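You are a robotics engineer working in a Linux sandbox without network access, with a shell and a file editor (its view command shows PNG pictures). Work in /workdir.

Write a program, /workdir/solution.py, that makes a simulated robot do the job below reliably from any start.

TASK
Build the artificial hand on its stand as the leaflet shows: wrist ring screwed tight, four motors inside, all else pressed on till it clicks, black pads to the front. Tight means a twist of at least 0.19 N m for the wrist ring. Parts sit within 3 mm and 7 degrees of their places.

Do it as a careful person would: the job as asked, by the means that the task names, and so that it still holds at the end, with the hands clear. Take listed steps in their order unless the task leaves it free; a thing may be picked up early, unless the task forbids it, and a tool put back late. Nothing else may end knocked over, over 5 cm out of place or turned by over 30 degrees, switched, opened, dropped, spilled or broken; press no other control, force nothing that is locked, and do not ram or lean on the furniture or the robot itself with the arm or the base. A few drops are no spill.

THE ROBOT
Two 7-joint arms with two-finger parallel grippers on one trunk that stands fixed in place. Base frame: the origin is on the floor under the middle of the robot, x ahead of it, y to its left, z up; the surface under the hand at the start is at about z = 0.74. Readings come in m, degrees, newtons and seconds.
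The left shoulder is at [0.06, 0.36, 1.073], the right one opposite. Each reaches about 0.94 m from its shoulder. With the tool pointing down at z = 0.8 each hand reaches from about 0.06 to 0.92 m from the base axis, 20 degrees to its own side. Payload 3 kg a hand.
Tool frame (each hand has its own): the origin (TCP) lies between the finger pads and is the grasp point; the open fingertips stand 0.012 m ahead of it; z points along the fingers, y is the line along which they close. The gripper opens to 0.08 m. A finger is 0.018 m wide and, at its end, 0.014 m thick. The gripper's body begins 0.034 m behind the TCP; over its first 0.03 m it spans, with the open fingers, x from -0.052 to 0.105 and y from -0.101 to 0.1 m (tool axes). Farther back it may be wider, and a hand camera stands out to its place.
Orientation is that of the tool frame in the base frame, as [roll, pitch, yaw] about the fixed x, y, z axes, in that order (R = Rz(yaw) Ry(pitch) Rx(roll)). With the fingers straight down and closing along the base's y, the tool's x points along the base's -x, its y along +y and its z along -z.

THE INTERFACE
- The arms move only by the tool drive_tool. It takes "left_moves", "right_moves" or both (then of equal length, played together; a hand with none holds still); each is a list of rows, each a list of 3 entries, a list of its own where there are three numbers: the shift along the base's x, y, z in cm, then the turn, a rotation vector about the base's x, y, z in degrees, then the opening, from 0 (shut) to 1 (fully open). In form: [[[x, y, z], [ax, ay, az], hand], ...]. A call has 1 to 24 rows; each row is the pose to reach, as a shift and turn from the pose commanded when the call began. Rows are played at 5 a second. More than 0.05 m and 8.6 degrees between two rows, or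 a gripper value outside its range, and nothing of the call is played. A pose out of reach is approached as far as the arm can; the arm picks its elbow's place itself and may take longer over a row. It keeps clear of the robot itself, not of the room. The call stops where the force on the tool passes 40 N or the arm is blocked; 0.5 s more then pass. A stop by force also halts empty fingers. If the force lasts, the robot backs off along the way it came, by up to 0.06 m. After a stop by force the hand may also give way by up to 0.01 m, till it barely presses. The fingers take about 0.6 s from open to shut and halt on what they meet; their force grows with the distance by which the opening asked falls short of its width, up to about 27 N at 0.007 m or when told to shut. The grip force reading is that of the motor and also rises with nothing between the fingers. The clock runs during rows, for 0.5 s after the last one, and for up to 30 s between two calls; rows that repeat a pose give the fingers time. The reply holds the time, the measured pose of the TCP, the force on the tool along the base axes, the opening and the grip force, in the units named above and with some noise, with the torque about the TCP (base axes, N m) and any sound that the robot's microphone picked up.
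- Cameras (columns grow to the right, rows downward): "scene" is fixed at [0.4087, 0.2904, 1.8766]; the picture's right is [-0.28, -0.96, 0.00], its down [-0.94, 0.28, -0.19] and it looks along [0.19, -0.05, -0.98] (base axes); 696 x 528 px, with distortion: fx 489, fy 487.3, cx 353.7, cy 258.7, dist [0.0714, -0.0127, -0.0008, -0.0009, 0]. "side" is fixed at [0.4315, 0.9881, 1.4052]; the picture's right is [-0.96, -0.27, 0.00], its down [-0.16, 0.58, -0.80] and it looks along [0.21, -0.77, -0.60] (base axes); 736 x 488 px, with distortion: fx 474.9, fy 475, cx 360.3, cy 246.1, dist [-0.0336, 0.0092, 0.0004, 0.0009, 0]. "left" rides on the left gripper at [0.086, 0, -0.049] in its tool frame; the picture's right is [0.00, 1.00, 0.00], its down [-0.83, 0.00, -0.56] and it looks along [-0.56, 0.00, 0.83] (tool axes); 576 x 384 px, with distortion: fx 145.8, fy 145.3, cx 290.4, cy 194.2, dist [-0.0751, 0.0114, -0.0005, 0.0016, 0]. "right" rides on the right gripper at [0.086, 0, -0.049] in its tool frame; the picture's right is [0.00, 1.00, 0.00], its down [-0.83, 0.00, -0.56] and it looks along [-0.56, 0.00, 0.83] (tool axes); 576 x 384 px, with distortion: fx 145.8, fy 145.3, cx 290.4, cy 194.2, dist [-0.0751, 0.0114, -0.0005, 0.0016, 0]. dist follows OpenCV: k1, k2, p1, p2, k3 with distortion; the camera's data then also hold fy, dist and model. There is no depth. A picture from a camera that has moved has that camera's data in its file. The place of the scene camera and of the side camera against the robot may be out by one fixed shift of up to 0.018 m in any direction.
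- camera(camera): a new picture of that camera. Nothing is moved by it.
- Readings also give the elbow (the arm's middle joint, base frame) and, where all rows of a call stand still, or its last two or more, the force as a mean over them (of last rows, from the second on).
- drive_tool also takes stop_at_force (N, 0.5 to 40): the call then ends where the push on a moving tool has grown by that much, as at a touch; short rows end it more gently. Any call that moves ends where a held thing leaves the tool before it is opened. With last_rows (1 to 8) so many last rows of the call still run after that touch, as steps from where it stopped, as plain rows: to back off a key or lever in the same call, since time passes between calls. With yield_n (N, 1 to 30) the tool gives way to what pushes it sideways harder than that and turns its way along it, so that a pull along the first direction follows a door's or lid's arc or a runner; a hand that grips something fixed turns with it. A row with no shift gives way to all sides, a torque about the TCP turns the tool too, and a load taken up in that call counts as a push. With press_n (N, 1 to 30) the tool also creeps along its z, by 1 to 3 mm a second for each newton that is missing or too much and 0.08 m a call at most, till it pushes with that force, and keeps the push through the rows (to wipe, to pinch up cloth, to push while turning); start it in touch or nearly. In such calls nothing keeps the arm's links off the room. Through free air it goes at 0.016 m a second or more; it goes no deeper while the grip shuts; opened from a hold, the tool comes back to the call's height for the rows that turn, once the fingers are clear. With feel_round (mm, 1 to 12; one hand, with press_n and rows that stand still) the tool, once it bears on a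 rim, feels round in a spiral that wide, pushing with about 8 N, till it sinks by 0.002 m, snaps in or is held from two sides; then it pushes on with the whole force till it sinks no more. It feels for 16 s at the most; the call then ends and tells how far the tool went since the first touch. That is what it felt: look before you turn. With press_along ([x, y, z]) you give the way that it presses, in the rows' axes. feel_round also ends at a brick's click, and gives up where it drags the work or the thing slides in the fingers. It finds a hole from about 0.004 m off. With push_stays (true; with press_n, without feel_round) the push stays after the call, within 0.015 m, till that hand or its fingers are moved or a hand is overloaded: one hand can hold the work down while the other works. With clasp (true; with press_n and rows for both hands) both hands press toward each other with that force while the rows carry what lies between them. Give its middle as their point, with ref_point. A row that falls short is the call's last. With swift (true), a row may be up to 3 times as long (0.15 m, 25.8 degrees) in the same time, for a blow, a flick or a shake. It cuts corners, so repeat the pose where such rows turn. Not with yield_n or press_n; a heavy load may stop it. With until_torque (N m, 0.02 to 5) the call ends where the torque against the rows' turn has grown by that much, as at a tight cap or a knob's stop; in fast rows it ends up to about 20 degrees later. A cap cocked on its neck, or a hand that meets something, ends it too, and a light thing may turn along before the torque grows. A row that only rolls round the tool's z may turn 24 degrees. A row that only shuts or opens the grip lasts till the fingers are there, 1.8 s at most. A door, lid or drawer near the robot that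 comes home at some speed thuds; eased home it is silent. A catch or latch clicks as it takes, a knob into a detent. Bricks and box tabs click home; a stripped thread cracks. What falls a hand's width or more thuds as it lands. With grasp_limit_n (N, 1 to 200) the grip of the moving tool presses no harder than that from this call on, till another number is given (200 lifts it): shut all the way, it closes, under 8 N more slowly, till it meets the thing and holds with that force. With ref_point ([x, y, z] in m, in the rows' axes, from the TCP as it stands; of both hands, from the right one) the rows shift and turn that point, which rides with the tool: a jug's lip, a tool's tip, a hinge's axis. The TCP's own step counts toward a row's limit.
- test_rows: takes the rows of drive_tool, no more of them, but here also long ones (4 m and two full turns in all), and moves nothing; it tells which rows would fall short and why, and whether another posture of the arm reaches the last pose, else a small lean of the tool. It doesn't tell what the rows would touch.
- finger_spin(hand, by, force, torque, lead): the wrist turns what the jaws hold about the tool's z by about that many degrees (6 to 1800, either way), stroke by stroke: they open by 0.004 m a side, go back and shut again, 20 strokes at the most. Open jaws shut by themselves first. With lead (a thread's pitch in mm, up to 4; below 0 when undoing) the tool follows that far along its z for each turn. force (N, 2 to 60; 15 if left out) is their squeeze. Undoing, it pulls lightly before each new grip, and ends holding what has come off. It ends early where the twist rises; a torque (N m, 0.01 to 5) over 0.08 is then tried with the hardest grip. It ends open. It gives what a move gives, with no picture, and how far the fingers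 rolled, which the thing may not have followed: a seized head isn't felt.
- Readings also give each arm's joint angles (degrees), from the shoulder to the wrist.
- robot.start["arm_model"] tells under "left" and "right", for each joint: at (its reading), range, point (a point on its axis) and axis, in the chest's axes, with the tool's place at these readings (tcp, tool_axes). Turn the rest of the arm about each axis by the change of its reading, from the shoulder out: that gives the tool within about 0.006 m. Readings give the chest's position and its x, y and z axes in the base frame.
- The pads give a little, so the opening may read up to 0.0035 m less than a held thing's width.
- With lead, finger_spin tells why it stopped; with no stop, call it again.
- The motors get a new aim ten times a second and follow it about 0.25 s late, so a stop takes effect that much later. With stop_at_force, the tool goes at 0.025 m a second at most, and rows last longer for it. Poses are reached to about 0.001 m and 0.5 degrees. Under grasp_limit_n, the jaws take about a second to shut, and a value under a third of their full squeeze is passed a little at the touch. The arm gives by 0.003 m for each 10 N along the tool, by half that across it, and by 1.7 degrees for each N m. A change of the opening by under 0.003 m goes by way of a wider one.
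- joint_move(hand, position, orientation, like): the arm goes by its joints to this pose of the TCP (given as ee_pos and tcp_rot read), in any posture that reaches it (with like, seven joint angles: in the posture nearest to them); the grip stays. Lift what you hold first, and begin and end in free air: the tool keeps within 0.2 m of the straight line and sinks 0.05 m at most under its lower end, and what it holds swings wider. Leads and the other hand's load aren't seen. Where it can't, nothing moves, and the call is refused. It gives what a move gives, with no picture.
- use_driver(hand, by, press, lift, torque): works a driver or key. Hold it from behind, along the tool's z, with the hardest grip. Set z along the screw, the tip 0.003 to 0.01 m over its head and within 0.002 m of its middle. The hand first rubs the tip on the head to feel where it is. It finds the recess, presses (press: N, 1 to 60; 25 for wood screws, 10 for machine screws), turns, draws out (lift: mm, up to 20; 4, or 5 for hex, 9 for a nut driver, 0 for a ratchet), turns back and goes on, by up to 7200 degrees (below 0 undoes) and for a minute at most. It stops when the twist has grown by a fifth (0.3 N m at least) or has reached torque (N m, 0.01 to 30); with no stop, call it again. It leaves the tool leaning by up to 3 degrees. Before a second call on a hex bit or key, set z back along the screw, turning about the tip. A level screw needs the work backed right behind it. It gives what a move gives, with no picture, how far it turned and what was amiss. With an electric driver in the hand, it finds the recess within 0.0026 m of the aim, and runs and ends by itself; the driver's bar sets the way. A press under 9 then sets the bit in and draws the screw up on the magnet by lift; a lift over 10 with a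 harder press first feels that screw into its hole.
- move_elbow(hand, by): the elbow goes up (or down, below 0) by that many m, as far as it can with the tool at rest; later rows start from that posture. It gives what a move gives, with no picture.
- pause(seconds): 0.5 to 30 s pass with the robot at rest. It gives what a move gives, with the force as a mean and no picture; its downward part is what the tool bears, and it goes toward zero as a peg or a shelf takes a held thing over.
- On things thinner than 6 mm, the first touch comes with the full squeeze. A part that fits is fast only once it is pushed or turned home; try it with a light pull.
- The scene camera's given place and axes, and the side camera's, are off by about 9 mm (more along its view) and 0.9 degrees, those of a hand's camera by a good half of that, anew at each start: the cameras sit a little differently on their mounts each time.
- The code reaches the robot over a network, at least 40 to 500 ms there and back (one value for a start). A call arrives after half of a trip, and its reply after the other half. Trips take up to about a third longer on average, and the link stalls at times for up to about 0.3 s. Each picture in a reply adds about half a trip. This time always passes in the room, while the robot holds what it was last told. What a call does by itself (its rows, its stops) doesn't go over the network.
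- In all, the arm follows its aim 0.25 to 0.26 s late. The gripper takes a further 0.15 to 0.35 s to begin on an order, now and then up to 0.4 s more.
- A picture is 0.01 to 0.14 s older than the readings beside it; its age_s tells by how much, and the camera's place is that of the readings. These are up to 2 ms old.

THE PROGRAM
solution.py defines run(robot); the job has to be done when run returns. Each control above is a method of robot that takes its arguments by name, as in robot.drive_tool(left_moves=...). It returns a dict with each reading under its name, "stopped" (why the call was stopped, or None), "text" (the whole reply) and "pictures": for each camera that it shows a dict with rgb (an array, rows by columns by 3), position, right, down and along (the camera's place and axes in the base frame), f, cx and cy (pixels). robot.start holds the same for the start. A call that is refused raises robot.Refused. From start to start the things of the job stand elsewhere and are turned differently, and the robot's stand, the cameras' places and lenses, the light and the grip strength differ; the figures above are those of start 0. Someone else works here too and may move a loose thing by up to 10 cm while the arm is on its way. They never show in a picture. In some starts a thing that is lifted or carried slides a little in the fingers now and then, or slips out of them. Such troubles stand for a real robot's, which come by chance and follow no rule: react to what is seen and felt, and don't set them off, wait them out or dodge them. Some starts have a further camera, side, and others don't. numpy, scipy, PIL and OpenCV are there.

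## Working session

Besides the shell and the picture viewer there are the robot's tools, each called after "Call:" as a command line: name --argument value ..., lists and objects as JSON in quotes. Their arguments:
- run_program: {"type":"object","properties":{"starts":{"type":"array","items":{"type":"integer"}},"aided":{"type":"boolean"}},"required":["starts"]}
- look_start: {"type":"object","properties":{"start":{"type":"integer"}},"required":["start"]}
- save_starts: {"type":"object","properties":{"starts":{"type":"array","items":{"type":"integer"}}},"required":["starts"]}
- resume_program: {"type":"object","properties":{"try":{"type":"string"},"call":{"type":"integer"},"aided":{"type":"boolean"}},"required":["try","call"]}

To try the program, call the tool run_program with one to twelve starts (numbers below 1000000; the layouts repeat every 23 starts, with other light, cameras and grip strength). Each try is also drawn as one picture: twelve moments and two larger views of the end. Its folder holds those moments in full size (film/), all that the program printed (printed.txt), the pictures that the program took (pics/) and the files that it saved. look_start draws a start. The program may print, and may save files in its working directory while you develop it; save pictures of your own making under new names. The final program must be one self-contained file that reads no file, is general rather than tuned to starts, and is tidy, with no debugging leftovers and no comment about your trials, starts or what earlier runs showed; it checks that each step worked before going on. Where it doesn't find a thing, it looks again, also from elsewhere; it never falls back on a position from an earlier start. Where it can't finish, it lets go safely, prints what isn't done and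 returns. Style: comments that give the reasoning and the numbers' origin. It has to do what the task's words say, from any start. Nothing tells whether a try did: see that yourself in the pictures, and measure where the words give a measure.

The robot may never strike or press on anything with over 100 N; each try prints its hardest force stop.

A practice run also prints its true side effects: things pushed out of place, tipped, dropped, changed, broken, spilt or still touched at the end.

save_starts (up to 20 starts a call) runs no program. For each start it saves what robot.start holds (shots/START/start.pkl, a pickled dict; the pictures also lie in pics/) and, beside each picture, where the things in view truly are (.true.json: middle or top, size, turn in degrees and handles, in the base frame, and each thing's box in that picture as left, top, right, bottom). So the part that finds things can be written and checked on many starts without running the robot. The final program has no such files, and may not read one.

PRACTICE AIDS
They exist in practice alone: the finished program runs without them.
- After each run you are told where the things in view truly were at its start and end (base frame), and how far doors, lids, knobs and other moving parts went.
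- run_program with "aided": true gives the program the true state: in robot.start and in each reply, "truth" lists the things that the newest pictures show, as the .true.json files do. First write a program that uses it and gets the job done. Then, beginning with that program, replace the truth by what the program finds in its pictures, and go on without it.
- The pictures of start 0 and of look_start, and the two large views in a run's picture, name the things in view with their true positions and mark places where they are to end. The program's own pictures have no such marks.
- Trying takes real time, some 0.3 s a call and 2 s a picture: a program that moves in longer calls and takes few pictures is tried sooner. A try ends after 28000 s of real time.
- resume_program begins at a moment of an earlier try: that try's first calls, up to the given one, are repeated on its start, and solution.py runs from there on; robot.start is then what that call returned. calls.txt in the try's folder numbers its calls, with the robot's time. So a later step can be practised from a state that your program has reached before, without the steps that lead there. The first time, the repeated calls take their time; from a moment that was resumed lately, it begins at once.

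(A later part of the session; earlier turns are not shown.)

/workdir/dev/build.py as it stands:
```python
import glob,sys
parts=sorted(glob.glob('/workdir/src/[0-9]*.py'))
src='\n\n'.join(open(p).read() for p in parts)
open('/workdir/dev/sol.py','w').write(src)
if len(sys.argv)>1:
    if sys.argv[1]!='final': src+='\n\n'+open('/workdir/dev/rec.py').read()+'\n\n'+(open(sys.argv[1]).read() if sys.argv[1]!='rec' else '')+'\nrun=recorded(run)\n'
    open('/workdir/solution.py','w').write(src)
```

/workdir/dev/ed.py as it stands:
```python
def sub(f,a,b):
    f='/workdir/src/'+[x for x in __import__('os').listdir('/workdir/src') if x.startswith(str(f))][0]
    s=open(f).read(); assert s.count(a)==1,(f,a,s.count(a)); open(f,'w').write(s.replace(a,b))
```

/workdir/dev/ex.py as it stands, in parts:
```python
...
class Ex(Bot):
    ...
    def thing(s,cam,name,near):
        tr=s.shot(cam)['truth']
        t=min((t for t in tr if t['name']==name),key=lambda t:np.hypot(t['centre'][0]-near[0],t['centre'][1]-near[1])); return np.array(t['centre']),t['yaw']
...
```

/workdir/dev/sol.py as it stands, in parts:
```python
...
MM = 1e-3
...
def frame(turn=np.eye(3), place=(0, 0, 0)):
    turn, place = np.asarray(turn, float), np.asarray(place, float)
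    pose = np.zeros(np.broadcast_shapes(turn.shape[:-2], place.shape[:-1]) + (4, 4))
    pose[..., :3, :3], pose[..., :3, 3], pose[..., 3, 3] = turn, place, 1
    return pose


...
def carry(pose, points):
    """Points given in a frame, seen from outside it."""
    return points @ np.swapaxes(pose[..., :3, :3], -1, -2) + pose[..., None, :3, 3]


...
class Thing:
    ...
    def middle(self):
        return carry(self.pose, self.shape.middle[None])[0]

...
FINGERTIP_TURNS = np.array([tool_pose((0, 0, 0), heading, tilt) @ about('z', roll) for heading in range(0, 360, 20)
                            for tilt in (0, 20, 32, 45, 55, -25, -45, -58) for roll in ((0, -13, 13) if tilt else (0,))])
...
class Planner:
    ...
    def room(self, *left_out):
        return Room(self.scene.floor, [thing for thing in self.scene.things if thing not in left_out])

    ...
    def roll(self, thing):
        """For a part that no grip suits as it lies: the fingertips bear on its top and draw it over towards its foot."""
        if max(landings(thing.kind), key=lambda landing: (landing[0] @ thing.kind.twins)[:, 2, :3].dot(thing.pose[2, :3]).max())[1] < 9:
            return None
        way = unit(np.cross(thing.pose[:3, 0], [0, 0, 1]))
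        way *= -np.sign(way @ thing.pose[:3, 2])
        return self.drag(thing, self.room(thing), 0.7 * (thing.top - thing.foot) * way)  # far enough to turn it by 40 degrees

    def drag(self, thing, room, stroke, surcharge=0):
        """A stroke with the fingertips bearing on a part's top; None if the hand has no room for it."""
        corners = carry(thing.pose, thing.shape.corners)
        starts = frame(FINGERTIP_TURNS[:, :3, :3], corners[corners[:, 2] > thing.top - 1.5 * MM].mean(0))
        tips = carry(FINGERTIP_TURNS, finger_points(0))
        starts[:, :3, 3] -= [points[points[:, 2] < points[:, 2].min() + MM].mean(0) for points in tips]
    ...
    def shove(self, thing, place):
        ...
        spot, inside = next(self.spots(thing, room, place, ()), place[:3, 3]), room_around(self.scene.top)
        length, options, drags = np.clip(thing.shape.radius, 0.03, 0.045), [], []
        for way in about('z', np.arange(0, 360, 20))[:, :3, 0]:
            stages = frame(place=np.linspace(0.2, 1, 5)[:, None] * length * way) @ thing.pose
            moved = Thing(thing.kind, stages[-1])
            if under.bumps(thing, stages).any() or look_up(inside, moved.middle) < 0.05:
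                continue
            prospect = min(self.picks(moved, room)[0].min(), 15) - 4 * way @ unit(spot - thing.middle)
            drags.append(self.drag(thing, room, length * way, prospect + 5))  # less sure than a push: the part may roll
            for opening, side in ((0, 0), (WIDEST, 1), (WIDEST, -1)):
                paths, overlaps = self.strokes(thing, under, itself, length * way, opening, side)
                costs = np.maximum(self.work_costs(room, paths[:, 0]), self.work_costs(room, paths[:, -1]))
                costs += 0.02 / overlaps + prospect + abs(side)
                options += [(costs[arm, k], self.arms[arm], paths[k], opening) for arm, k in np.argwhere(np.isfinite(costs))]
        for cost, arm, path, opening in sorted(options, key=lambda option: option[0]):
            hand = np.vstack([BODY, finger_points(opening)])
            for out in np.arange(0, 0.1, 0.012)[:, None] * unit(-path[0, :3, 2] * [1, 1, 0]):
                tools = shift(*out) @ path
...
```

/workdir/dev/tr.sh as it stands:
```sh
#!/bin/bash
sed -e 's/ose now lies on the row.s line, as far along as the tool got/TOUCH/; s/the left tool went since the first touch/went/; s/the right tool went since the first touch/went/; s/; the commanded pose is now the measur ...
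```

Call:
run_program --starts '[3,21]' --aided true

```text
start 3: the program ran to its end; ended at 375 s after 159 calls; force stops 0; side effects: none; picture: runs/040_start3/film.png
truly, at the start (base frame, m): finger motor middle [0.766, 0.574, 0.759], turned -90.0 degrees; finger motor middle [0.766, 0.528, 0.759], turned -90.0 degrees; finger motor middle [0.765, 0.482, 0.759], turned -90.0 degrees; finger motor middle [0.714, 0.386, 0.757], turned 126.0 degrees; wrist ring middle [0.706, 0.317, 0.75], turned 99.0 degrees; hand palm middle [0.816, 0.223, 0.777], turned 152.0 degrees; knuckle bar middle [0.643, 0.134, 0.758], turned 51.0 degrees; finger link middle [0.631, 0.318, 0.765], turned -101.0 degrees; fingertip middle [0.703, -0.299, 0.762], turned -142.0 degrees; finger link middle [0.927, 0.318, 0.765], turned -105.0 degrees; fingertip middle [0.846, -0.113, 0.762], turned -39.0 degrees; finger link middle [0.77, 0.646, 0.75], turned -1.0 degrees; fingertip middle [0.634, 0.025, 0.762], turned -132.0 degrees; finger link middle [0.703, 0.528, 0.765], turned -122.0 degrees; fingertip middle [0.757, -0.184, 0.762], turned -67.0 degrees; thumb link middle [0.698, 0.653, 0.762], turned -124.0 degrees
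truly, at the end (base frame, m): finger motor middle [0.766, 0.574, 0.759], turned -90.0 degrees; finger motor middle [0.766, 0.528, 0.759], turned -90.0 degrees; finger motor middle [0.765, 0.482, 0.759], turned -90.0 degrees; finger motor middle [0.714, 0.386, 0.757], turned 126.0 degrees; wrist ring middle [0.706, 0.317, 0.75], turned 99.0 degrees; hand palm middle [0.816, 0.223, 0.777], turned 152.0 degrees; knuckle bar middle [0.643, 0.134, 0.758], turned 51.0 degrees; finger link middle [0.631, 0.318, 0.765], turned -101.0 degrees; fingertip middle [0.703, -0.299, 0.762], turned -142.0 degrees; finger link middle [0.927, 0.318, 0.765], turned -105.0 degrees; fingertip middle [0.846, -0.113, 0.762], turned -39.0 degrees; finger link middle [0.73, 0.616, 0.75], turned -9.0 degrees; fingertip middle [0.634, 0.025, 0.762], turned -132.0 degrees; finger link middle [0.703, 0.528, 0.765], turned -122.0 degrees; fingertip middle [0.757, -0.184, 0.762], turned -67.0 degrees; thumb link middle [0.698, 0.653, 0.762], turned -124.0 degrees
Not done: wrist ring, palm, motor, motor, motor, motor, knuckle bar, battery, thumb link, thumb tip, finger link, finger link, finger link, finger link, fingertip, fingertip, fingertip, fingertip
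real s 375 cpu 98 robot s 374.6 calls 159 MB 435

start 21: the program ran to its end; ended at 510 s after 178 calls; force stops 0; side effects: none; picture: runs/040_start21/film.png
truly, at the start (base frame, m): finger motor middle [0.774, 0.587, 0.759], turned -75.0 degrees; finger motor middle [0.786, 0.542, 0.759], turned -75.0 degrees; finger motor middle [0.798, 0.498, 0.759], turned -75.0 degrees; finger motor middle [0.773, 0.319, 0.757], turned -90.0 degrees; wrist ring middle [0.669, 0.221, 0.75], turned -151.0 degrees; hand palm middle [0.552, 0.099, 0.777], turned 142.0 degrees; knuckle bar middle [0.684, 0.084, 0.758], turned -126.0 degrees; finger link middle [0.643, 0.63, 0.765], turned -90.0 degrees; fingertip middle [0.803, -0.095, 0.762], turned -155.0 degrees; finger link middle [0.567, 0.454, 0.765], turned 157.0 degrees; fingertip middle [0.807, -0.03, 0.762], turned -90.0 degrees; finger link middle [0.767, 0.384, 0.765], turned 25.0 degrees; fingertip middle [0.757, -0.11, 0.762], turned 170.0 degrees; finger link middle [0.815, 0.348, 0.765], turned -38.0 degrees; fingertip middle [0.548, -0.232, 0.751], turned 97.0 degrees; thumb link middle [0.74, 0.26, 0.762], turned 20.0 degrees
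truly, at the end (base frame, m): finger motor middle [0.774, 0.587, 0.759], turned -75.0 degrees; finger motor middle [0.786, 0.542, 0.759], turned -75.0 degrees; finger motor middle [0.798, 0.498, 0.759], turned -75.0 degrees; finger motor middle [0.773, 0.319, 0.757], turned -90.0 degrees; wrist ring middle [0.669, 0.221, 0.75], turned -151.0 degrees; hand palm middle [0.552, 0.099, 0.777], turned 142.0 degrees; knuckle bar middle [0.684, 0.084, 0.758], turned -126.0 degrees; finger link middle [0.643, 0.63, 0.765], turned -90.0 degrees; fingertip middle [0.803, -0.095, 0.762], turned -155.0 degrees; finger link middle [0.567, 0.454, 0.765], turned 157.0 degrees; fingertip middle [0.807, -0.03, 0.762], turned -90.0 degrees; finger link middle [0.767, 0.384, 0.765], turned 25.0 degrees; fingertip middle [0.757, -0.11, 0.762], turned 170.0 degrees; finger link middle [0.815, 0.348, 0.765], turned -38.0 degrees; fingertip middle [0.58, -0.213, 0.751], turned 91.0 degrees; thumb link middle [0.74, 0.26, 0.762], turned 20.0 degrees
Not done: wrist ring, palm, motor, motor, motor, motor, knuckle bar, battery, thumb link, thumb tip, finger link, finger link, finger link, finger link, fingertip, fingertip, fingertip, fingertip
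real s 426 cpu 93 robot s 510.2 calls 178 MB 413
```

```bash
cd /workdir/dev; for r in 3 21; do ./tr.sh 040_start$r | grep -E "STAGE|RESULT|press_n|no drag|none" | cut -c1-200; done; cat cov.log
```

```text
 65 141.0 STAGE SHOVE l finger link [0.769 0.646 0.75 ] z90 tool 133/45 [0.76 0.641 0.776] -> [0.731 0.639 0.776] o0 out [0. 0. 0.] c3.8 axis [0.02 1. 0. ] way [-1. -0.07 0. ]
 70 161.2 {'press_n': 2} pos [730.4 637.7 776.4] F [0.5, 0.5, 2.2] w 0.2 
 80 183.4 RESULT [([0.743, 0.641, 0.75], -3.0, 90)]
 80 183.4 STAGE SHOVE l finger link [0.743 0.642 0.75 ] z90 tool -0/20 [0.747 0.641 0.774] -> [0.741 0.67 0.774] o0 out [0. 0. 0.] c0.3 axis [ 0.05 1. -0. ] way [-0.19 0.98 0. ]
 83 196.4 {'press_n': 2} pos [741.2 669.7 774.3] F [0.4, -1.8, 1.8] w 0.0 
 93 213.6 RESULT [([0.74, 0.666, 0.75], -2.0, 90)]
 93 213.6 STAGE SHOVE l finger link [0.74 0.666 0.75 ] z90 tool -20/0 [0.74 0.665 0.772] -> [0.758 0.641 0.772] o0 out [0. 0. 0.] c0.0 axis [ 0.05 1. -0. ] way [ 0.6 -0.8 0. ]
 96 227.1 {'press_n': 2} pos [756.4 642.4 772.2] F [0.0, 0.6, 1.6] w 0.0 
 105 243.1 RESULT [([0.749, 0.655, 0.75], 0.0, 90)]
 105 243.1 STAGE SHOVE l finger link [0.749 0.656 0.75 ] z90 tool 120/45 [0.748 0.656 0.774] -> [0.744 0.686 0.774] o0 out [0. 0. 0.] c1.8 axis [ 0.01 1. -0. ] way [-0.15 0.99 0. ]
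 108 255.5 {'press_n': 2} pos [744.1 685.7 774.8] F [0.3, -0.1, 3.0] w 0.0 
 119 276.6 RESULT [([0.748, 0.678, 0.75], 0.0, 90)]
 119 276.6 STAGE SHOVE l finger link [0.747 0.678 0.75 ] z90 tool -67/45 [0.757 0.679 0.776] -> [0.741 0.653 0.776] o0 out [0. 0. 0.] c2.6 axis [0.01 1. 0. ] way [-0.53 -0.85 0. ]
 123 292.3 {'press_n': 2} pos [741.2 652.8 776.2] F [0.6, 1.4, 0.8] w 0.0 
 133 308.2 RESULT [([0.741, 0.656, 0.75], -4.0, 90)]
 133 308.2 STAGE SHOVE l finger link [0.74 0.657 0.75 ] z90 tool -7/20 [0.743 0.647 0.775] -> [0.726 0.622 0.775] o0 out [0. 0. 0.] c0.3 axis [0.08 1. 0. ] way [-0.57 -0.82 0. ]
 136 321.3 {'press_n': 2} pos [726.4 621.8 774.9] F [-0.2, -0.9, 2.0] w 0.0 
 146 338.2 RESULT [([0.731, 0.635, 0.75], -8.0, 90)]
 146 338.2 STAGE SHOVE l finger link [0.731 0.635 0.75 ] z90 tool -20/0 [0.731 0.634 0.772] -> [0.726 0.605 0.772] o0 out [0. 0. 0.] c0.0 axis [ 0.15 0.99 -0. ] way [-0.15 -0.99 0. ]
 149 351.9 {'press_n': 2} pos [726. 605. 772.] F [0.2, 0.6, 3.2] w 0.0 
 158 367.9 RESULT [([0.73, 0.616, 0.75], -9.0, 90)]
 58 147.4 STAGE SHOVE l fingertip [ 0.549 -0.232 0.751] z94 tool 153/45 [ 0.524 -0.242 0.777] -> [ 0.542 -0.218 0.777] o0 out [0. 0. 0.] c1.7 axis [-0.99 -0.13 -0.08] way [0.62 0.79 0. ]
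 63 171.7 {'press_n': 2} pos [ 542.4 -217.9 774.1] F [-0.4, 0.9, -0.1] w 0.2 
 75 200.5 RESULT [([0.555, -0.228, 0.751], 97.0, 97)]
 75 200.5 STAGE SHOVE l fingertip [ 0.555 -0.228 0.751] z94 tool -80/20 [ 0.536 -0.235 0.775] -> [ 0.552 -0.209 0.775] o0 out [0. 0. 0.] c0.3 axis [-0.99 -0.13 -0.08] way [0.53 0.85 0. ]
 80 223.1 {'press_n': 2} pos [ 552.9 -209.6 769.9] F [0.3, -0.6, 0.3] w 0.0 
 92 253.1 RESULT [([0.561, -0.223, 0.751], 98.0, 97)]
 92 253.1 STAGE SHOVE r fingertip [ 0.561 -0.223 0.751] z94 tool 60/0 [ 0.542 -0.226 0.773] -> [ 0.54 -0.196 0.773] o0 out [0. 0. 0.] c0.0 axis [-0.99 -0.15 -0.08] way [-0.06 1. 0. ]
 95 266.6 {'press_n': 2} pos [ 540.6 -196. 767.7] F [0.1, 0.5, 0.6] w 0.2 
 106 293.3 RESULT [([0.579, -0.209, 0.751], 95.0, 97)]
 106 293.3 STAGE SHOVE r fingertip [ 0.579 -0.209 0.751] z94 tool 133/45 [ 0.552 -0.215 0.777] -> [ 0.547 -0.185 0.777] o0 out [0. 0. 0.] c1.7 axis [-0.99 -0.08 -0.08] way [-0.15 0.99 0. ]
 112 317.4 {'press_n': 2} pos [ 547. -185.3 770.5] F [-0.4, -0.2, -0.2] w 0.0 
 125 346.6 RESULT [([0.579, -0.208, 0.751], 92.0, 97)]
 125 346.6 STAGE SHOVE r fingertip [ 0.579 -0.208 0.751] z94 tool 133/45 [ 0.551 -0.213 0.777] -> [ 0.552 -0.183 0.777] o0 out [0. 0. 0.] c1.7 axis [-1. -0.02 -0.08] way [0.03 1. 0. ]
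 131 370.9 {'press_n': 2} pos [ 552.5 -182.3 771. ] F [0.7, 0.5, 0.6] w 0.0 
 142 397.2 RESULT [([0.579, -0.209, 0.751], 89.0, 97)]
 142 397.2 STAGE SHOVE l fingertip [ 0.579 -0.209 0.751] z94 tool -80/20 [ 0.561 -0.213 0.775] -> [ 0.572 -0.241 0.775] o0 out [0. 0. 0.] c0.3 axis [-1. 0.01 -0.08] way [ 0.37 -0.93 0. ]
 145 411.0 {'press_n': 2} pos [ 571.7 -240.5 768.6] F [0.4, 0.3, -0.1] w 0.0 
 158 446.7 RESULT [([0.579, -0.21, 0.751], 90.0, 97)]
 158 446.7 STAGE SHOVE r fingertip [ 0.579 -0.21 0.751] z94 tool 60/0 [ 0.559 -0.21 0.773] -> [ 0.555 -0.24 0.773] o0 out [0. 0. 0.] c0.0 axis [-1. -0.01 -0.08] way [-0.15 -0.99 0. ]
 164 471.3 {'press_n': 2} pos [ 555.1 -239.5 766.4] F [0.1, 0.4, -0.5] w 0.0 
 176 499.9 RESULT [([0.58, -0.213, 0.751], 91.0, 97)]
+0.150       p    sssp     ssp      sX       X       X       X       X       X       X       X
+0.125       p     ssp     ssp    dssp       X       X       X       X       X       X      sX
+0.100       p      sp      dp       p      sX       X       X       X      sX     ssX      sp
+0.075       p      sp      sp     dsp      sX       X       X       X      sX    sssX      sp
+0.050       p       p      sp       .       .       X       .       .      sX    sssX       p
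+0.025       p       p       p       .       X       .       X       .     ssX       p       p
+0.000       p       p       p      sp       .       .       .    ssdp     ssX      sp       p
-0.025       p       p       p       .    sssX       . ssssssX       .      sp       p       p
-0.050       p       p       p       .       .      sp       .       .       p      sp       p
-0.075       p       p       p       p       p      sp       p      sp      sp       p       p
-0.100       p       p       p       p       p       p       p       p       p       p       p
```

```bash
cd /workdir/dev; export OMP_NUM_THREADS=1; cat > e1.py <<'E'
from ed import sub
sub(60,'''        return self.drag(thing, self.room(thing), 0.7 * (thing.top - thing.foot) * way)  # far enough to turn it by 40 degrees

    def drag(self, thing, room, stroke, surcharge=0):
        """A stroke with the fingertips bearing on a part's top; None if the hand has no room for it."""
        corners = carry(thing.pose, thing.shape.corners)
        starts = frame(FINGERTIP_TURNS[:, :3, :3], corners[corners[:, 2] > thing.top - 1.5 * MM].mean(0))
''','''        corners, stroke = carry(thing.pose, thing.shape.corners), 0.7 * (thing.top - thing.foot) * way  # turns it by 40 degrees
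        return self.drag(thing, self.room(thing), corners[corners[:, 2] > thing.top - 1.5 * MM].mean(0), stroke)

    def drag(self, thing, room, point, stroke, surcharge=0):
        """A stroke with the fingertips bearing on a point of a part's top; None if the hand has no room for it."""
        starts = frame(FINGERTIP_TURNS[:, :3, :3], point)
''')
sub(60,'''            drags.append(self.drag(thing, room, length * way, prospect + 5))  # less sure than a push: the part may roll
''','''            # Dragging needs less reach than pushing, but is less sure: the part may roll or swing round.
            drags.append(self.drag(thing, room, np.r_[thing.middle[:2], thing.top], length * way, prospect + 5))
''')
E
python e1.py; python build.py rec; python cov.py
```

```text
SHOVE l finger link [0.824 0.149 0.75 ] z90 tool -100/32 [0.824 0.147 0.775] -> [0.819 0.177 0.775] o0 out [0. 0. 0.] c22.2 True
SHOVE l finger link [0.819 0.178 0.75 ] z90 tool 100/45 [0.818 0.18  0.774] -> [0.795 0.2   0.774] o0 out [0. 0. 0.] c17.8 True
SHOVE l finger link [0.796 0.197 0.75 ] z90 tool -133/20 [0.804 0.216 0.761] -> [0.768 0.229 0.761] o80 out [0. 0. 0.] c4.3 False
l finger link [0.77 0.21] z90 pick -36/20 o12 put -165/58 o12 tcp[ -0. -14.  32.] w18 c13.9 
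[0.824  0.1486 0.7498] ddsp 14.377480745315552
```

Call:
run_program --starts '[69,70,71,73,75,76]' --aided true

```text
start 69: the program ran to its end; ended at 788 s after 387 calls; force stops 0; side effects: none; picture: runs/041_start69/film.png
truly, at the start (base frame, m): finger motor middle [0.666, 0.646, 0.757], turned 47.0 degrees; finger motor middle [0.748, 0.421, 0.759], turned -95.0 degrees; finger motor middle [0.743, 0.375, 0.759], turned -95.0 degrees; finger motor middle [0.739, 0.33, 0.759], turned -95.0 degrees; wrist ring middle [0.591, 0.129, 0.75], turned 103.0 degrees; hand palm middle [0.725, 0.206, 0.777], turned -7.0 degrees; knuckle bar middle [0.875, 0.088, 0.758], turned 126.0 degrees; finger link middle [0.68, 0.325, 0.765], turned 144.0 degrees; fingertip middle [0.79, 0.016, 0.762], turned 99.0 degrees; finger link middle [0.554, 0.416, 0.765], turned 73.0 degrees; fingertip middle [0.821, -0.131, 0.762], turned 142.0 degrees; finger link middle [0.599, 0.53, 0.775], turned 177.0 degrees; fingertip middle [0.695, -0.333, 0.762], turned 138.0 degrees; finger link middle [0.559, 0.586, 0.765], turned -44.0 degrees; fingertip middle [0.923, -0.207, 0.762], turned -72.0 degrees; thumb link middle [0.842, 0.352, 0.762], turned -148.0 degrees
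truly, at the end (base frame, m): finger motor middle [0.76, 0.079, 0.866], turned 14.0 degrees; finger motor middle [0.76, 0.121, 0.866], turned -126.0 degrees; finger motor middle [0.76, 0.142, 0.866], turned -120.0 degrees; finger motor middle [0.76, 0.1, 0.866], turned -118.0 degrees; wrist ring middle [0.76, 0.11, 0.786], turned 127.0 degrees; hand palm middle [0.768, 0.098, 0.834], turned -90.0 degrees; knuckle bar middle [0.759, 0.11, 0.89], turned -90.0 degrees; finger link middle [0.759, 0.141, 0.916], turned -90.0 degrees; fingertip middle [0.757, 0.079, 0.958], turned -90.0 degrees; finger link middle [0.759, 0.12, 0.92], turned -89.0 degrees; fingertip middle [0.757, 0.121, 0.958], turned -90.0 degrees; finger link middle [0.759, 0.078, 0.92], turned -90.0 degrees; fingertip middle [0.757, 0.1, 0.961], turned -90.0 degrees; finger link middle [0.759, 0.099, 0.923], turned -90.0 degrees; fingertip middle [0.757, 0.141, 0.954], turned -90.0 degrees; thumb link middle [0.756, 0.046, 0.851], turned -90.0 degrees
Every part is fitted.
real s 945 cpu 112 robot s 787.7 calls 387 MB 431

start 70: the program ran to its end; ended at 926 s after 432 calls; force stops 0; side effects: none; picture: runs/041_start70/film.png
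truly, at the start (base frame, m): finger motor middle [0.875, 0.624, 0.757], turned -79.0 degrees; finger motor middle [0.836, 0.425, 0.759], turned -96.0 degrees; finger motor middle [0.831, 0.379, 0.759], turned -96.0 degrees; finger motor middle [0.825, 0.333, 0.759], turned -96.0 degrees; wrist ring middle [0.642, 0.203, 0.75], turned -66.0 degrees; hand palm middle [0.831, 0.206, 0.777], turned -99.0 degrees; knuckle bar middle [0.757, -0.033, 0.758], turned -150.0 degrees; finger link middle [0.639, 0.315, 0.765], turned 50.0 degrees; fingertip middle [0.644, 0.12, 0.762], turned 4.0 degrees; finger link middle [0.599, 0.119, 0.765], turned 11.0 degrees; fingertip middle [0.787, -0.186, 0.762], turned -155.0 degrees; finger link middle [0.663, 0.333, 0.75], turned -86.0 degrees; fingertip middle [0.596, -0.029, 0.762], turned 70.0 degrees; finger link middle [0.809, 0.088, 0.777], turned -176.0 degrees; fingertip middle [0.854, -0.085, 0.762], turned 42.0 degrees; thumb link middle [0.65, 0.007, 0.762], turned 167.0 degrees
truly, at the end (base frame, m): finger motor middle [0.76, 0.142, 0.866], turned 174.0 degrees; finger motor middle [0.76, 0.12, 0.866], turned -135.0 degrees; finger motor middle [0.76, 0.1, 0.866], turned -124.0 degrees; finger motor middle [0.76, 0.078, 0.866], turned -112.0 degrees; wrist ring middle [0.76, 0.11, 0.786], turned -26.0 degrees; hand palm middle [0.768, 0.098, 0.834], turned -90.0 degrees; knuckle bar middle [0.759, 0.11, 0.89], turned -89.0 degrees; finger link middle [0.759, 0.121, 0.92], turned -90.0 degrees; fingertip middle [0.757, 0.099, 0.961], turned -90.0 degrees; finger link middle [0.759, 0.1, 0.923], turned -90.0 degrees; fingertip middle [0.757, 0.12, 0.958], turned -90.0 degrees; finger link middle [0.759, 0.141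, 0.916], turned -90.0 degrees; fingertip middle [0.757, 0.078, 0.958], turned -90.0 degrees; finger link middle [0.759, 0.078, 0.92], turned -89.0 degrees; fingertip middle [0.757, 0.142, 0.954], turned -90.0 degrees; thumb link middle [0.756, 0.046, 0.851], turned -90.0 degrees
Every part is fitted.
real s 1107 cpu 143 robot s 925.9 calls 432 MB 717

start 71: the program ran to its end; ended at 768 s after 367 calls; force stops 0; side effects: none; picture: runs/041_start71/film.png
truly, at the start (base frame, m): finger motor middle [0.713, 0.642, 0.757], turned 21.0 degrees; finger motor middle [0.739, 0.452, 0.759], turned -94.0 degrees; finger motor middle [0.736, 0.406, 0.759], turned -94.0 degrees; finger motor middle [0.733, 0.36, 0.759], turned -94.0 degrees; wrist ring middle [0.644, 0.26, 0.75], turned 116.0 degrees; hand palm middle [0.855, 0.29, 0.777], turned 74.0 degrees; knuckle bar middle [0.791, 0.023, 0.758], turned -116.0 degrees; finger link middle [0.582, 0.293, 0.765], turned 121.0 degrees; fingertip middle [0.745, -0.118, 0.762], turned -45.0 degrees; finger link middle [0.56, 0.394, 0.765], turned -106.0 degrees; fingertip middle [0.59, 0.192, 0.762], turned 145.0 degrees; finger link middle [0.572, 0.435, 0.765], turned -125.0 degrees; fingertip middle [0.545, -0.222, 0.762], turned -7.0 degrees; finger link middle [0.641, 0.373, 0.775], turned -37.0 degrees; fingertip middle [0.708, -0.186, 0.762], turned 137.0 degrees; thumb link middle [0.616, 0.62, 0.762], turned 157.0 degrees
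truly, at the end (base frame, m): finger motor middle [0.76, 0.192, 0.866], turned -39.0 degrees; finger motor middle [0.76, 0.128, 0.866], turned -113.0 degrees; finger motor middle [0.76, 0.15, 0.866], turned -131.0 degrees; finger motor middle [0.76, 0.171, 0.866], turned -129.0 degrees; wrist ring middle [0.76, 0.16, 0.786], turned 129.0 degrees; hand palm middle [0.768, 0.147, 0.834], turned -90.0 degrees; knuckle bar middle [0.759, 0.16, 0.89], turned -90.0 degrees; finger link middle [0.759, 0.191, 0.916], turned -89.0 degrees; fingertip middle [0.757, 0.15, 0.961], turned -90.0 degrees; finger link middle [0.759, 0.149, 0.923], turned -89.0 degrees; fingertip middle [0.757, 0.128, 0.958], turned -90.0 degrees; finger link middle [0.759, 0.17, 0.92], turned -90.0 degrees; fingertip middle [0.757, 0.17, 0.958], turned -89.0 degrees; finger link middle [0.759, 0.128, 0.92], turned -90.0 degrees; fingertip middle [0.757, 0.192, 0.954], turned -90.0 degrees; thumb link middle [0.756, 0.096, 0.851], turned -90.0 degrees
Every part is fitted.
real s 897 cpu 111 robot s 768.1 calls 367 MB 412

start 73: the program ran to its end; ended at 1193 s after 510 calls; force stops 0; side effects: none; picture: runs/041_start73/film.png
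truly, at the start (base frame, m): finger motor middle [0.764, 0.408, 0.759], turned -93.0 degrees; finger motor middle [0.762, 0.362, 0.759], turned -93.0 degrees; finger motor middle [0.759, 0.316, 0.759], turned -93.0 degrees; finger motor middle [0.757, 0.27, 0.759], turned -93.0 degrees; wrist ring middle [0.574, 0.211, 0.75], turned -76.0 degrees; hand palm middle [0.812, 0.157, 0.777], turned 147.0 degrees; knuckle bar middle [0.787, -0.297, 0.758], turned 173.0 degrees; finger link middle [0.623, 0.616, 0.765], turned 136.0 degrees; fingertip middle [0.659, 0.254, 0.762], turned -167.0 degrees; finger link middle [0.848, 0.426, 0.765], turned 61.0 degrees; fingertip middle [0.795, -0.062, 0.762], turned 163.0 degrees; finger link middle [0.544, 0.582, 0.765], turned 99.0 degrees; fingertip middle [0.657, 0.065, 0.762], turned -99.0 degrees; finger link middle [0.775, 0.477, 0.749], turned 33.0 degrees; fingertip middle [0.726, -0.13, 0.762], turned -162.0 degrees; thumb link middle [0.74, 0.004, 0.762], turned -106.0 degrees
truly, at the end (base frame, m): finger motor middle [0.76, 0.099, 0.866], turned -127.0 degrees; finger motor middle [0.76, 0.141, 0.866], turned -127.0 degrees; finger motor middle [0.76, 0.078, 0.866], turned -103.0 degrees; finger motor middle [0.76, 0.12, 0.866], turned -126.0 degrees; wrist ring middle [0.76, 0.11, 0.786], turned -34.0 degrees; hand palm middle [0.768, 0.097, 0.834], turned -90.0 degrees; knuckle bar middle [0.759, 0.11, 0.89], turned -91.0 degrees; finger link middle [0.759, 0.1, 0.923], turned -90.0 degrees; fingertip middle [0.757, 0.079, 0.958], turned -90.0 degrees; finger link middle [0.759, 0.121, 0.92], turned -90.0 degrees; fingertip middle [0.757, 0.142, 0.954], turned -90.0 degrees; finger link middle [0.759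, 0.079, 0.92], turned -90.0 degrees; fingertip middle [0.757, 0.121, 0.958], turned -90.0 degrees; finger link middle [0.759, 0.141, 0.916], turned -90.0 degrees; fingertip middle [0.757, 0.1, 0.961], turned -91.0 degrees; thumb link middle [0.756, 0.046, 0.851], turned -90.0 degrees
Every part is fitted.
real s 1263 cpu 151 robot s 1193.2 calls 510 MB 411

start 75: the program ran to its end; ended at 942 s after 479 calls; force stops 0; side effects: none; picture: runs/041_start75/film.png
truly, at the start (base frame, m): finger motor middle [0.805, 0.512, 0.759], turned -88.0 degrees; finger motor middle [0.807, 0.466, 0.759], turned -88.0 degrees; finger motor middle [0.809, 0.42, 0.759], turned -88.0 degrees; finger motor middle [0.811, 0.374, 0.759], turned -88.0 degrees; wrist ring middle [0.656, 0.236, 0.75], turned 42.0 degrees; hand palm middle [0.913, 0.192, 0.777], turned -71.0 degrees; knuckle bar middle [0.683, 0.01, 0.758], turned -81.0 degrees; finger link middle [0.837, 0.587, 0.765], turned 36.0 degrees; fingertip middle [0.729, -0.154, 0.762], turned -127.0 degrees; finger link middle [0.622, 0.266, 0.749], turned -138.0 degrees; fingertip middle [0.805, -0.067, 0.749], turned 5.0 degrees; finger link middle [0.772, 0.272, 0.765], turned 97.0 degrees; fingertip middle [0.593, -0.187, 0.762], turned -89.0 degrees; finger link middle [0.717, 0.132, 0.765], turned -29.0 degrees; fingertip middle [0.829, -0.26, 0.762], turned 175.0 degrees; thumb link middle [0.775, 0.091, 0.774], turned -12.0 degrees
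truly, at the end (base frame, m): finger motor middle [0.81, 0.141, 0.866], turned -135.0 degrees; finger motor middle [0.81, 0.121, 0.866], turned -131.0 degrees; finger motor middle [0.81, 0.1, 0.866], turned -131.0 degrees; finger motor middle [0.81, 0.078, 0.866], turned -76.0 degrees; wrist ring middle [0.81, 0.11, 0.786], turned -25.0 degrees; hand palm middle [0.818, 0.097, 0.834], turned -90.0 degrees; knuckle bar middle [0.809, 0.11, 0.89], turned -90.0 degrees; finger link middle [0.809, 0.12, 0.92], turned -89.0 degrees; fingertip middle [0.807, 0.1, 0.961], turned -90.0 degrees; finger link middle [0.809, 0.141, 0.916], turned -90.0 degrees; fingertip middle [0.807, 0.141, 0.954], turned -90.0 degrees; finger link middle [0.809, 0.078, 0.92], turned -90.0 degrees; fingertip middle [0.807, 0.079, 0.958], turned -90.0 degrees; finger link middle [0.809, 0.099, 0.923], turned -89.0 degrees; fingertip middle [0.807, 0.121, 0.958], turned -90.0 degrees; thumb link middle [0.806, 0.046, 0.851], turned -90.0 degrees
thumb link: the thumb link has shifted too far in the fingers
Every part is fitted.
real s 1088 cpu 138 robot s 942.4 calls 479 MB 596

start 76: the program ran to its end; ended at 1030 s after 437 calls; force stops 0; side effects: none; picture: runs/041_start76/film.png
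truly, at the start (base frame, m): finger motor middle [0.868, 0.565, 0.757], turned 67.0 degrees; finger motor middle [0.76, 0.523, 0.759], turned -90.0 degrees; finger motor middle [0.76, 0.477, 0.759], turned -90.0 degrees; finger motor middle [0.76, 0.431, 0.759], turned -90.0 degrees; wrist ring middle [0.756, 0.267, 0.75], turned 1.0 degrees; hand palm middle [0.79, 0.072, 0.777], turned -2.0 degrees; knuckle bar middle [0.879, -0.043, 0.758], turned -178.0 degrees; finger link middle [0.549, 0.494, 0.75], turned -98.0 degrees; fingertip middle [0.56, -0.203, 0.762], turned -51.0 degrees; finger link middle [0.677, 0.677, 0.765], turned 84.0 degrees; fingertip middle [0.749, -0.023, 0.762], turned 51.0 degrees; finger link middle [0.865, 0.433, 0.765], turned 37.0 degrees; fingertip middle [0.554, 0.085, 0.762], turned 80.0 degrees; finger link middle [0.553, 0.388, 0.765], turned -11.0 degrees; fingertip middle [0.62, 0.016, 0.762], turned -63.0 degrees; thumb link middle [0.692, 0.538, 0.762], turned 40.0 degrees
truly, at the end (base frame, m): finger motor middle [0.76, 0.191, 0.866], turned -9.0 degrees; finger motor middle [0.76, 0.17, 0.866], turned -126.0 degrees; finger motor middle [0.76, 0.15, 0.866], turned -136.0 degrees; finger motor middle [0.761, 0.129, 0.866], turned -114.0 degrees; wrist ring middle [0.76, 0.16, 0.786], turned -20.0 degrees; hand palm middle [0.768, 0.148, 0.834], turned -90.0 degrees; knuckle bar middle [0.759, 0.16, 0.89], turned -90.0 degrees; finger link middle [0.759, 0.191, 0.916], turned -90.0 degrees; fingertip middle [0.757, 0.15, 0.961], turned -90.0 degrees; finger link middle [0.759, 0.128, 0.92], turned -90.0 degrees; fingertip middle [0.757, 0.192, 0.954], turned -90.0 degrees; finger link middle [0.759, 0.171, 0.92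], turned -90.0 degrees; fingertip middle [0.757, 0.171, 0.958], turned -91.0 degrees; finger link middle [0.759, 0.149, 0.923], turned -89.0 degrees; fingertip middle [0.757, 0.129, 0.958], turned -91.0 degrees; thumb link middle [0.756, 0.096, 0.851], turned -90.0 degrees
Every part is fitted.
real s 1123 cpu 140 robot s 1029.9 calls 437 MB 604
```

```bash
cd /workdir/src; cat 00_head.py 45_kinds.py 55_scene.py
```

```text
"""Builds the artificial hand on its stand, in the order of the leaflet.

Lengths are in metres and angles in degrees, but shapes are written in millimetres.
"""
import functools
import itertools

import cv2
import numpy as np
from scipy import ndimage
from scipy.optimize import least_squares
from scipy.spatial import ConvexHull
from scipy.spatial.transform import Rotation

TABLE = 0.74  # height of the table top, from the robot's description
MM = 1e-3
# ------------------------------------------------------------------------------------------
# The kinds of parts
# ------------------------------------------------------------------------------------------

def resting_poses(shape):
    """The ways in which a shape can rest on a level plane with its middle over the origin, upright first."""
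    centre = shape.skin(3 * MM)[0].mean(0)
    faces = ConvexHull(shape.corners).equations
    heights = -(faces[:, :3] @ centre + faces[:, 3])
    downs = [np.array([0, 0, -1.])]
    for face, height in sorted(zip(faces, heights), key=lambda pair: pair[1]):
        # Steady is a face on which a tilt of 9 degrees to any side leaves the centre higher.
        tilts = rotation(np.radians(9) * unit(np.cross(face[:3], np.array(list(itertools.product((-1.1, 0, 1), repeat=3))))))
        steady = ((shape.corners - centre) @ (tilts @ face[:3]).T).max(0).min() > height - 1e-5
        if steady and max(face[:3] @ down for down in downs) < np.cos(np.radians(25)):
            downs.append(face[:3])
    poses = []
    for down in downs:
        axis = np.cross(down, [0, 0, -1]) + [1e-9, 0, 0]
        pose = frame(rotation(unit(axis) * np.arccos(np.clip(-down[2], -1, 1)))) @ shift(*-shape.middle)
        poses.append(raised(pose, -carry(pose, shape.corners)[:, 2].min()))
    return np.array(poses)


class Grips:
    """The ways to hold a part: tool poses in its frame, the widths between the pads, and what each costs.

    A hold gives a point between two opposite faces, how the closing line lies, the width in mm, and
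    an extra cost if it is one for want of better.
    The hand may come from any side round the closing line, and take the point more or less deep.
    """

    def __init__(self, shape, holds):
        pad = np.array([(x, 0, z) for x in range(-8, 9, 2) for z in np.arange(-8.5, 12, 2)]) * MM
        approaches = np.array([about('y', angle) @ about('z', flip) @ DOWN @ offset(0, 0, -depth)
                               for angle in (-5, 5, *range(0, 360, 10)) for flip in (0, 180) for depth in range(0, 16, 3)])
        skin, rows = np.vstack([shape.skin(shape.radius / 9)[0], shape.corners]), []
        centre_of_mass = shape.pieces[0].mean(0)
        for centre, closing, width, *extra in holds:
            hand = Shape(finger_pieces((width + 2) * MM) + [('robot', block(-90, -31, 22, 101, x=10))])
            for pose in offset(*centre) @ closing @ approaches:
                sides = [shape.depth_inside(carry(pose, pad + [0, side * (width / 2 - 1.5) * MM, 0])) > 0 for side in (-1, 1)]
                contact = (sides[0] & sides[1]).mean()
                points = carry(inverse(pose), skin)
                if contact > 0.08 and hand.depth_inside(points).max() < 0:
                    passed = points[(np.abs(points[:, 0]) < 11 * MM) & (points[:, 2] < 13 * MM), 1]
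                    # Off the part's axis its weight, or the pressing, would turn it between the pads.
                    lever = np.linalg.norm((pose[:3, 3] - centre_of_mass)[:2])
                    rows.append((pose, width * MM, max(width * MM, 2 * np.abs(passed).max()),
                                 0.4 / contact + (lever / (15 * MM)) ** 2 + sum(extra)))
        self.poses, self.widths, self.spans, self.costs = map(np.array, zip(*rows))


class Kind:
    """`twins` are the turns that leave a part looking, and fitting, the same."""

    def __init__(self, name, shape, holds=(), count=1, twins=np.eye(4)[None], rests=None):
        self.name, self.shape, self.holds, self.count, self.twins = name, shape, holds, count, twins
        self.rests = resting_poses(shape) if rests is None else rests
        self.spacing = np.clip(shape.radius / 7, 2.5 * MM, 7 * MM)
        self.skin = shape.skin(self.spacing)
        self.colour = shape.materials[1 if shape.materials[0] == 'mirror' else 0]
        self.latches = name not in ('wrist ring', 'motor')

    def grips(self):
        return Grips(self.shape, self.holds)


def round_rests(shape):
    """A round part stands, lies or stands on its head."""
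    poses = about('x', np.array([0, 90, 180])) @ shift(*-shape.middle)
    return np.array([raised(pose, -carry(pose, shape.corners)[:, 2].min()) for pose in poses])


ANY_TURN = about('z', np.arange(0, 360, 15))
FRONT, SIDES, ENDS = np.eye(4), about('z', 90), about('x', 90)  # closing along the part's y, x or z
KINDS = {kind.name: kind for kind in (
    Kind('stand', STAND, rests=np.eye(4)[None]),
    Kind('palm', PALM, [((0, 8.55, 45), FRONT, 53.5)] + [((x, -1.4, 60), FRONT, 33.6) for x in (-25, 0, 25)]
         + [((x, -1.4, 52), FRONT, 33.6) for x in (-31, 31)]
         + [((0, y, 44), SIDES, 39.4) for y in (26, 29)] + [((0, 0, 37.4), ENDS, 74.8)]),
    Kind('knuckle bar', BAR, [((x, -1.35, 9.5), FRONT, 32.5) for x in (-21, 0, 21)]
         + [((0, y, 33), SIDES, 69.6, 8) for y in (-3, 3)]),  # by its outer pegs, should it lie on its back
    Kind('wrist ring', RING, [((0, 0, 9.5), SIDES, 44)], twins=ANY_TURN, rests=round_rests(RING)),
    Kind('battery', BATTERY, [((0, y, z), SIDES, 32) for y, z in ((0, 22), (0, 38), (-3, 38), (3, 38))]
         + [((0, 0, 32), FRONT, 12.8)],
         twins=about('z', np.array([0, 180]))),
    Kind('thumb link', THUMB_LINK, [((5, -0.55, 20), FRONT, 21.7), ((9, -0.55, 27), FRONT, 21.7),
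                                    ((12, 0, 39), FRONT, 8.8), ((5.5, 0, 21.5), about('y', 27.6) @ SIDES, 18.2)]),
    Kind('thumb tip', THUMB_TIP, [((0, -2, 21), about('x', 5), 22.4), ((0, -0.5, 19), SIDES, 20.2)]),
    Kind('motor', MOTOR, [((0, 0, z), SIDES, 12) for z in (10, 30)], 4, ANY_TURN, round_rests(MOTOR)),
    Kind('finger link', LINK, [((0, -0.8, 27), FRONT, 19.6), ((0, 0, 27), SIDES, 18)], 4),
    Kind('fingertip', TIP, [((0, -2.4, 25), about('x', 9), 19), ((0, -1.5, 24), SIDES, 17.7)], 4))}


UNKNOWN = Kind('unknown', Shape([('any', rod(0, 20, 50))]), rests=np.eye(4)[None])  # what the fingers may have met
OPEN_HAND = Kind('hand', Shape(finger_pieces(WIDEST) + HAND_PIECES[:1]), rests=np.eye(4)[None])  # as its camera sees it


class Thing:
    """A part, or the stand. `views` are the pictures that show it where it is now."""

    def __init__(self, kind, pose, views=()):
        self.kind, self.shape, self.pose, self.views = kind, kind.shape, pose, list(views)
        self.built = False
        self.doubtful = False
        self.cleared = False  # it is known to be out of the building's way

    @property
    def middle(self):
        return carry(self.pose, self.shape.middle[None])[0]

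    @property
    def loose(self):
        return bool(self.kind.holds) and not self.built

    @property
    def upright(self):
        return self.pose[2, 2] > np.cos(np.radians(10))

    @property
    def foot(self):
        return carry(self.pose, self.shape.corners)[:, 2].min()

    @property
    def top(self):
        return carry(self.pose, self.shape.corners)[:, 2].max()

    def hides(self, eye, points):
        back = inverse(self.pose)
        origin = carry(back, eye[None])[0]
        return self.shape.cast(origin, carry(back, points) - origin)[1] < 0.99


class Step:
    """A part's place in the palm's frame, and how far it goes in or on, both in mm."""

    def __init__(self, name, place, depth):
        self.kind, self.place, self.depth = KINDS[name], offset(*place), depth * MM


PALM_ON_STAND = offset(0, 0, 56)  # on the post, 36 mm high, and the tight ring


def leaflet_steps(row):
    """The leaflet's order. It leaves the order within four like parts free; `row` gives that."""
    return ([Step('wrist ring', (0, 0, -20), 38), Step('palm', (0, 0, 0), 18)]
            + [Step('motor', (ROW[k], 0, 53), 22) for k in row]
            + [Step('knuckle bar', (0, 0, 75), 12), Step('battery', (0, 26, 37.5), 18),
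               Step('thumb link', (58.4, -3.1, 32.5), 10), Step('thumb tip', (70.4, -3.1, 66), 10)]
            + [Step('finger link', (ROW[k], 0, 75 + KNUCKLES[k]), 10) for k in row]
            + [Step('fingertip', (ROW[k], 0, 115 + KNUCKLES[k]), 10) for k in row])
def find_leaflet(points, bare):
    """The leaflet is the one tall thing: a leaning plane full of features, over a strip that hides the table."""
    points = points[(points[:, 2] > TABLE + 0.03) & (look_up(room_around(~bare), points) < 0.12)]
    best, random = [], np.random.default_rng(0)
    for _ in range(600 * (len(points) >= 3)):
        a, b, c = random.choice(points, 3, replace=False)
        normal = unit(np.cross(b - a, c - a))
        on_plane = points[np.abs((points - a) @ normal) < 4 * MM]
        if 0.25 < abs(normal[2]) < 0.75 and len(on_plane) > len(best):
            best = on_plane
    if len(best) < 20:
        raise Trouble('the leaflet was not found')
    middle = np.median(best, 0)
    normal = np.linalg.svd(best - best.mean(0))[2][2]
    normal *= np.sign(normal[2])
    lean = normal[2] / np.hypot(*normal[:2])  # how far it goes back for each metre of height
    pose = shift(*best.mean(0)[:2], TABLE) @ about('z', np.degrees(np.arctan2(-normal[1], -normal[0])))
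    pose = pose @ shift(-lean * (best[:, 2].mean() - TABLE), 0, 0)
    along = carry(inverse(pose), middle[None])[0, 1] + np.arange(0, 0.45, CELL)[:, None] * [-1, 1]
    ends = [line[np.argmax(look_up(bare, carry(pose, np.c_[0 * line + 0.012, line, 0 * line])) | (line == line[-1]))]
            for line in along.T]
    height = 300  # mm; its top is out of the hand cameras' sight, and the scene camera shows it lower
    corners = [(x, y / MM + np.sign(y) * 4, z) for y in ends for x, z in ((-3, 0), (lean * height - 3, height), (250, 0))]
    return Thing(Kind('leaflet', Shape([('any', corners)]), rests=np.eye(4)[None]), pose)


@functools.lru_cache(maxsize=100)
def relief(shape, pose_bytes, side):
    """The window of the map that a thing fills, in cells of 1 mm, and the heights of its top (side 1) or underside (-1)."""
    pose = np.frombuffer(pose_bytes).reshape(4, 4)
    corners = (carry(pose, shape.corners)[:, :2] - ORIGIN) / MM
    first, last = np.clip([corners.min(0), corners.max(0) + 1], [[0], [1]], [EXTENT / MM - 1, EXTENT / MM]).astype(int)
    x, y = np.meshgrid(*(start + (np.arange(a, b) + 0.5) * MM for start, a, b in zip(ORIGIN, first, last)), indexing='ij')
    far = 100 * side  # rays from this far are as good as parallel
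    eye, ground = (carry(inverse(pose), points) for points in (
        np.array([[x.mean(), y.mean(), TABLE + far]]), np.stack([x, y, 0 * x + TABLE], -1).reshape(-1, 3)))
    heights = TABLE + far * (1 - shape.cast(eye[0], ground - eye)[1])
    return (slice(first[0], last[0]), slice(first[1], last[1])), heights.reshape(x.shape)


def height_map(floor, things, side=1):
    heights = cv2.resize(floor, None, fx=CELL / MM, fy=CELL / MM, interpolation=cv2.INTER_NEAREST)
    for thing in things:
        window, face = relief(thing.shape, thing.pose.tobytes(), side)
        heights[window] = side * np.maximum(side * heights[window], side * face)
    return heights


class Scene:
    """What is known of the table: its maps, and the things on it."""

    def __init__(self):
        self.things = []
        self.suspected = []  # where a part that slipped out may have landed, and where the hand has met something
        self.handled = False  # whether the hands have been at the parts, so that one may have fallen
        self.floor = FLAT
        self.beyond = self.top = None  # maps of what lies beyond the table's top, and of that top

    def of_kind(self, name):
        return [thing for thing in self.things if thing.kind.name == name]

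    @property
    def loose(self):
        return [thing for thing in self.things if thing.loose]

    def others(self, thing):
        return [other for other in self.things if other is not thing]

    def missing(self):
        lacking = {kind: kind.count - len(self.of_kind(name)) for name, kind in KINDS.items()}
        return {kind: count for kind, count in lacking.items() if count}

    def evidence(self, views, left_out=None):
        items = [Evidence(view) for view in views]
        for item in items:
            item.set_background(self.beyond)
            for thing in self.others(left_out):
                item.account_for(thing)
        return items

    def take_stock(self, cameras, views):
        """Calibrates the cameras, maps the table and finds the things, all from one round of pictures."""
        points = calibrate_on_features(cameras, views)
        for camera in cameras:
            learn_table_colour(camera, [view for view in views if view.camera is camera])
        bare = chart_bare_table([Evidence(view) for view in views])[0]
        # Where a disc wider than the stand fits without showing the table, there is floor or furniture.
        self.beyond = room_around(room_around(~bare) <= 0.066) < 0.07
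        self.things = [find_leaflet(points, bare)]
        self.search(views)
        self.calibrate(cameras)
        # Telling a part's front from its back takes the finer calibration, so the parts are found anew.
        self.things = [thing for thing in self.things if not thing.kind.holds]
        self.chart_floor(self.search(views))

    def calibrate(self, cameras):
        things = [thing for thing in self.things if thing.views]
        calibrate_on_things(cameras, things)
        for thing in things:
            settle(thing, self.others(thing))

    def chart_floor(self, evidence):
        """Maps the low clutter. Racks are 12 mm high, and their pegs 21 mm."""
        bare, shown = chart_bare_table(evidence)
        apart = room_around(height_map(FLAT, self.things)[::2, ::2] < TABLE + MM) > 4 * MM
        shown &= apart
        bare = bare[tuple(ndimage.distance_transform_edt(~shown, return_distances=False, return_indices=True))]
        bare = room_around(room_around(~bare) <= 6 * MM) > 6 * MM  # thinner marks are shadows
        labels = ndimage.label(bare)[0]
        table = cv2.convexHull(np.argwhere(labels == np.bincount(labels[labels > 0]).argmax())[:, ::-1].astype(np.int32))
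        self.top = cv2.fillConvexPoly(np.zeros(bare.shape, np.uint8), table, 1).astype(bool)
        labels = ndimage.label(~bare & (room_around(self.top) > 8 * MM))[0]
        # A patch at the foot of a part is its shadow, unless it is half as large as a rack (80 square cm).
        shadows = (np.bincount(labels.ravel()) * CELL ** 2 < 40e-4) & np.isin(np.arange(labels.max() + 1), labels[~apart])
        clutter = (labels > 0) & ~shadows[labels]
        self.floor = (FLAT + 12 * MM * clutter + 9 * MM * (room_around(clutter) > 15 * MM)).astype(np.float32)

    def search(self, views):
        """Looks in fresh pictures for whatever is missing; large things first, as they could hold small ones."""
        evidence = self.evidence(views)
        guesses = [Guess(thing.kind, thing.pose, near, self.things) for thing in self.suspected
                   if thing.kind in self.missing() and (near := nearest(evidence, thing.middle, 7))]
        best = max(guesses, key=Guess.merit, default=None)
        if best and best.merit() > SURE:
            self.things.append(Thing(best.kind, best.pose, best.views))
            return self.search(views)
        for _, kinds in itertools.groupby(KINDS.values(), lambda kind: kind.colour):
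            wanted = {kind: self.missing().get(kind, 0) for kind in kinds}
            if any(wanted.values()):
                found = find_things(evidence, wanted, self.things, ~self.beyond, self.handled)
                kept = [thing for thing in self.things if not any(displaces(other, thing) for other in found)]
                displaced, self.things = len(kept) < len(self.things), kept + found
                if displaced:
                    return self.search(views)
        self.suspected = [thing for thing in self.suspected if thing.kind is UNKNOWN or thing.kind in self.missing()]
        return evidence

    def face_stand(self, stand):
        """The stand is round but for its peg and its label, so its front is where the label's outline fits."""
        poses = stand.pose @ about('z', np.arange(0, 360, 4))
        stand.pose = max((fit_outline(Shape([LABEL]), pose, stand.views, self.things, (0,) * 6, (2,)) for pose in poses),
                         key=lambda result: result[1])[0]
        stand.doubtful = False
        settle(stand, self.others(stand))

    def drop_moved(self, views):
        """Forgets the loose parts in whose place a picture shows the bare table, and returns them."""
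        evidence, moved = self.evidence(views), []
        for thing in self.loose:
            results = [item.gain(thing.kind, thing.pose[None], afresh=True)[:, 0] for item in evidence]
            if any(gain / (area + 40) < -0.35 for gain, area in results):
                self.things.remove(thing)
                moved.append(thing)
        return moved
```

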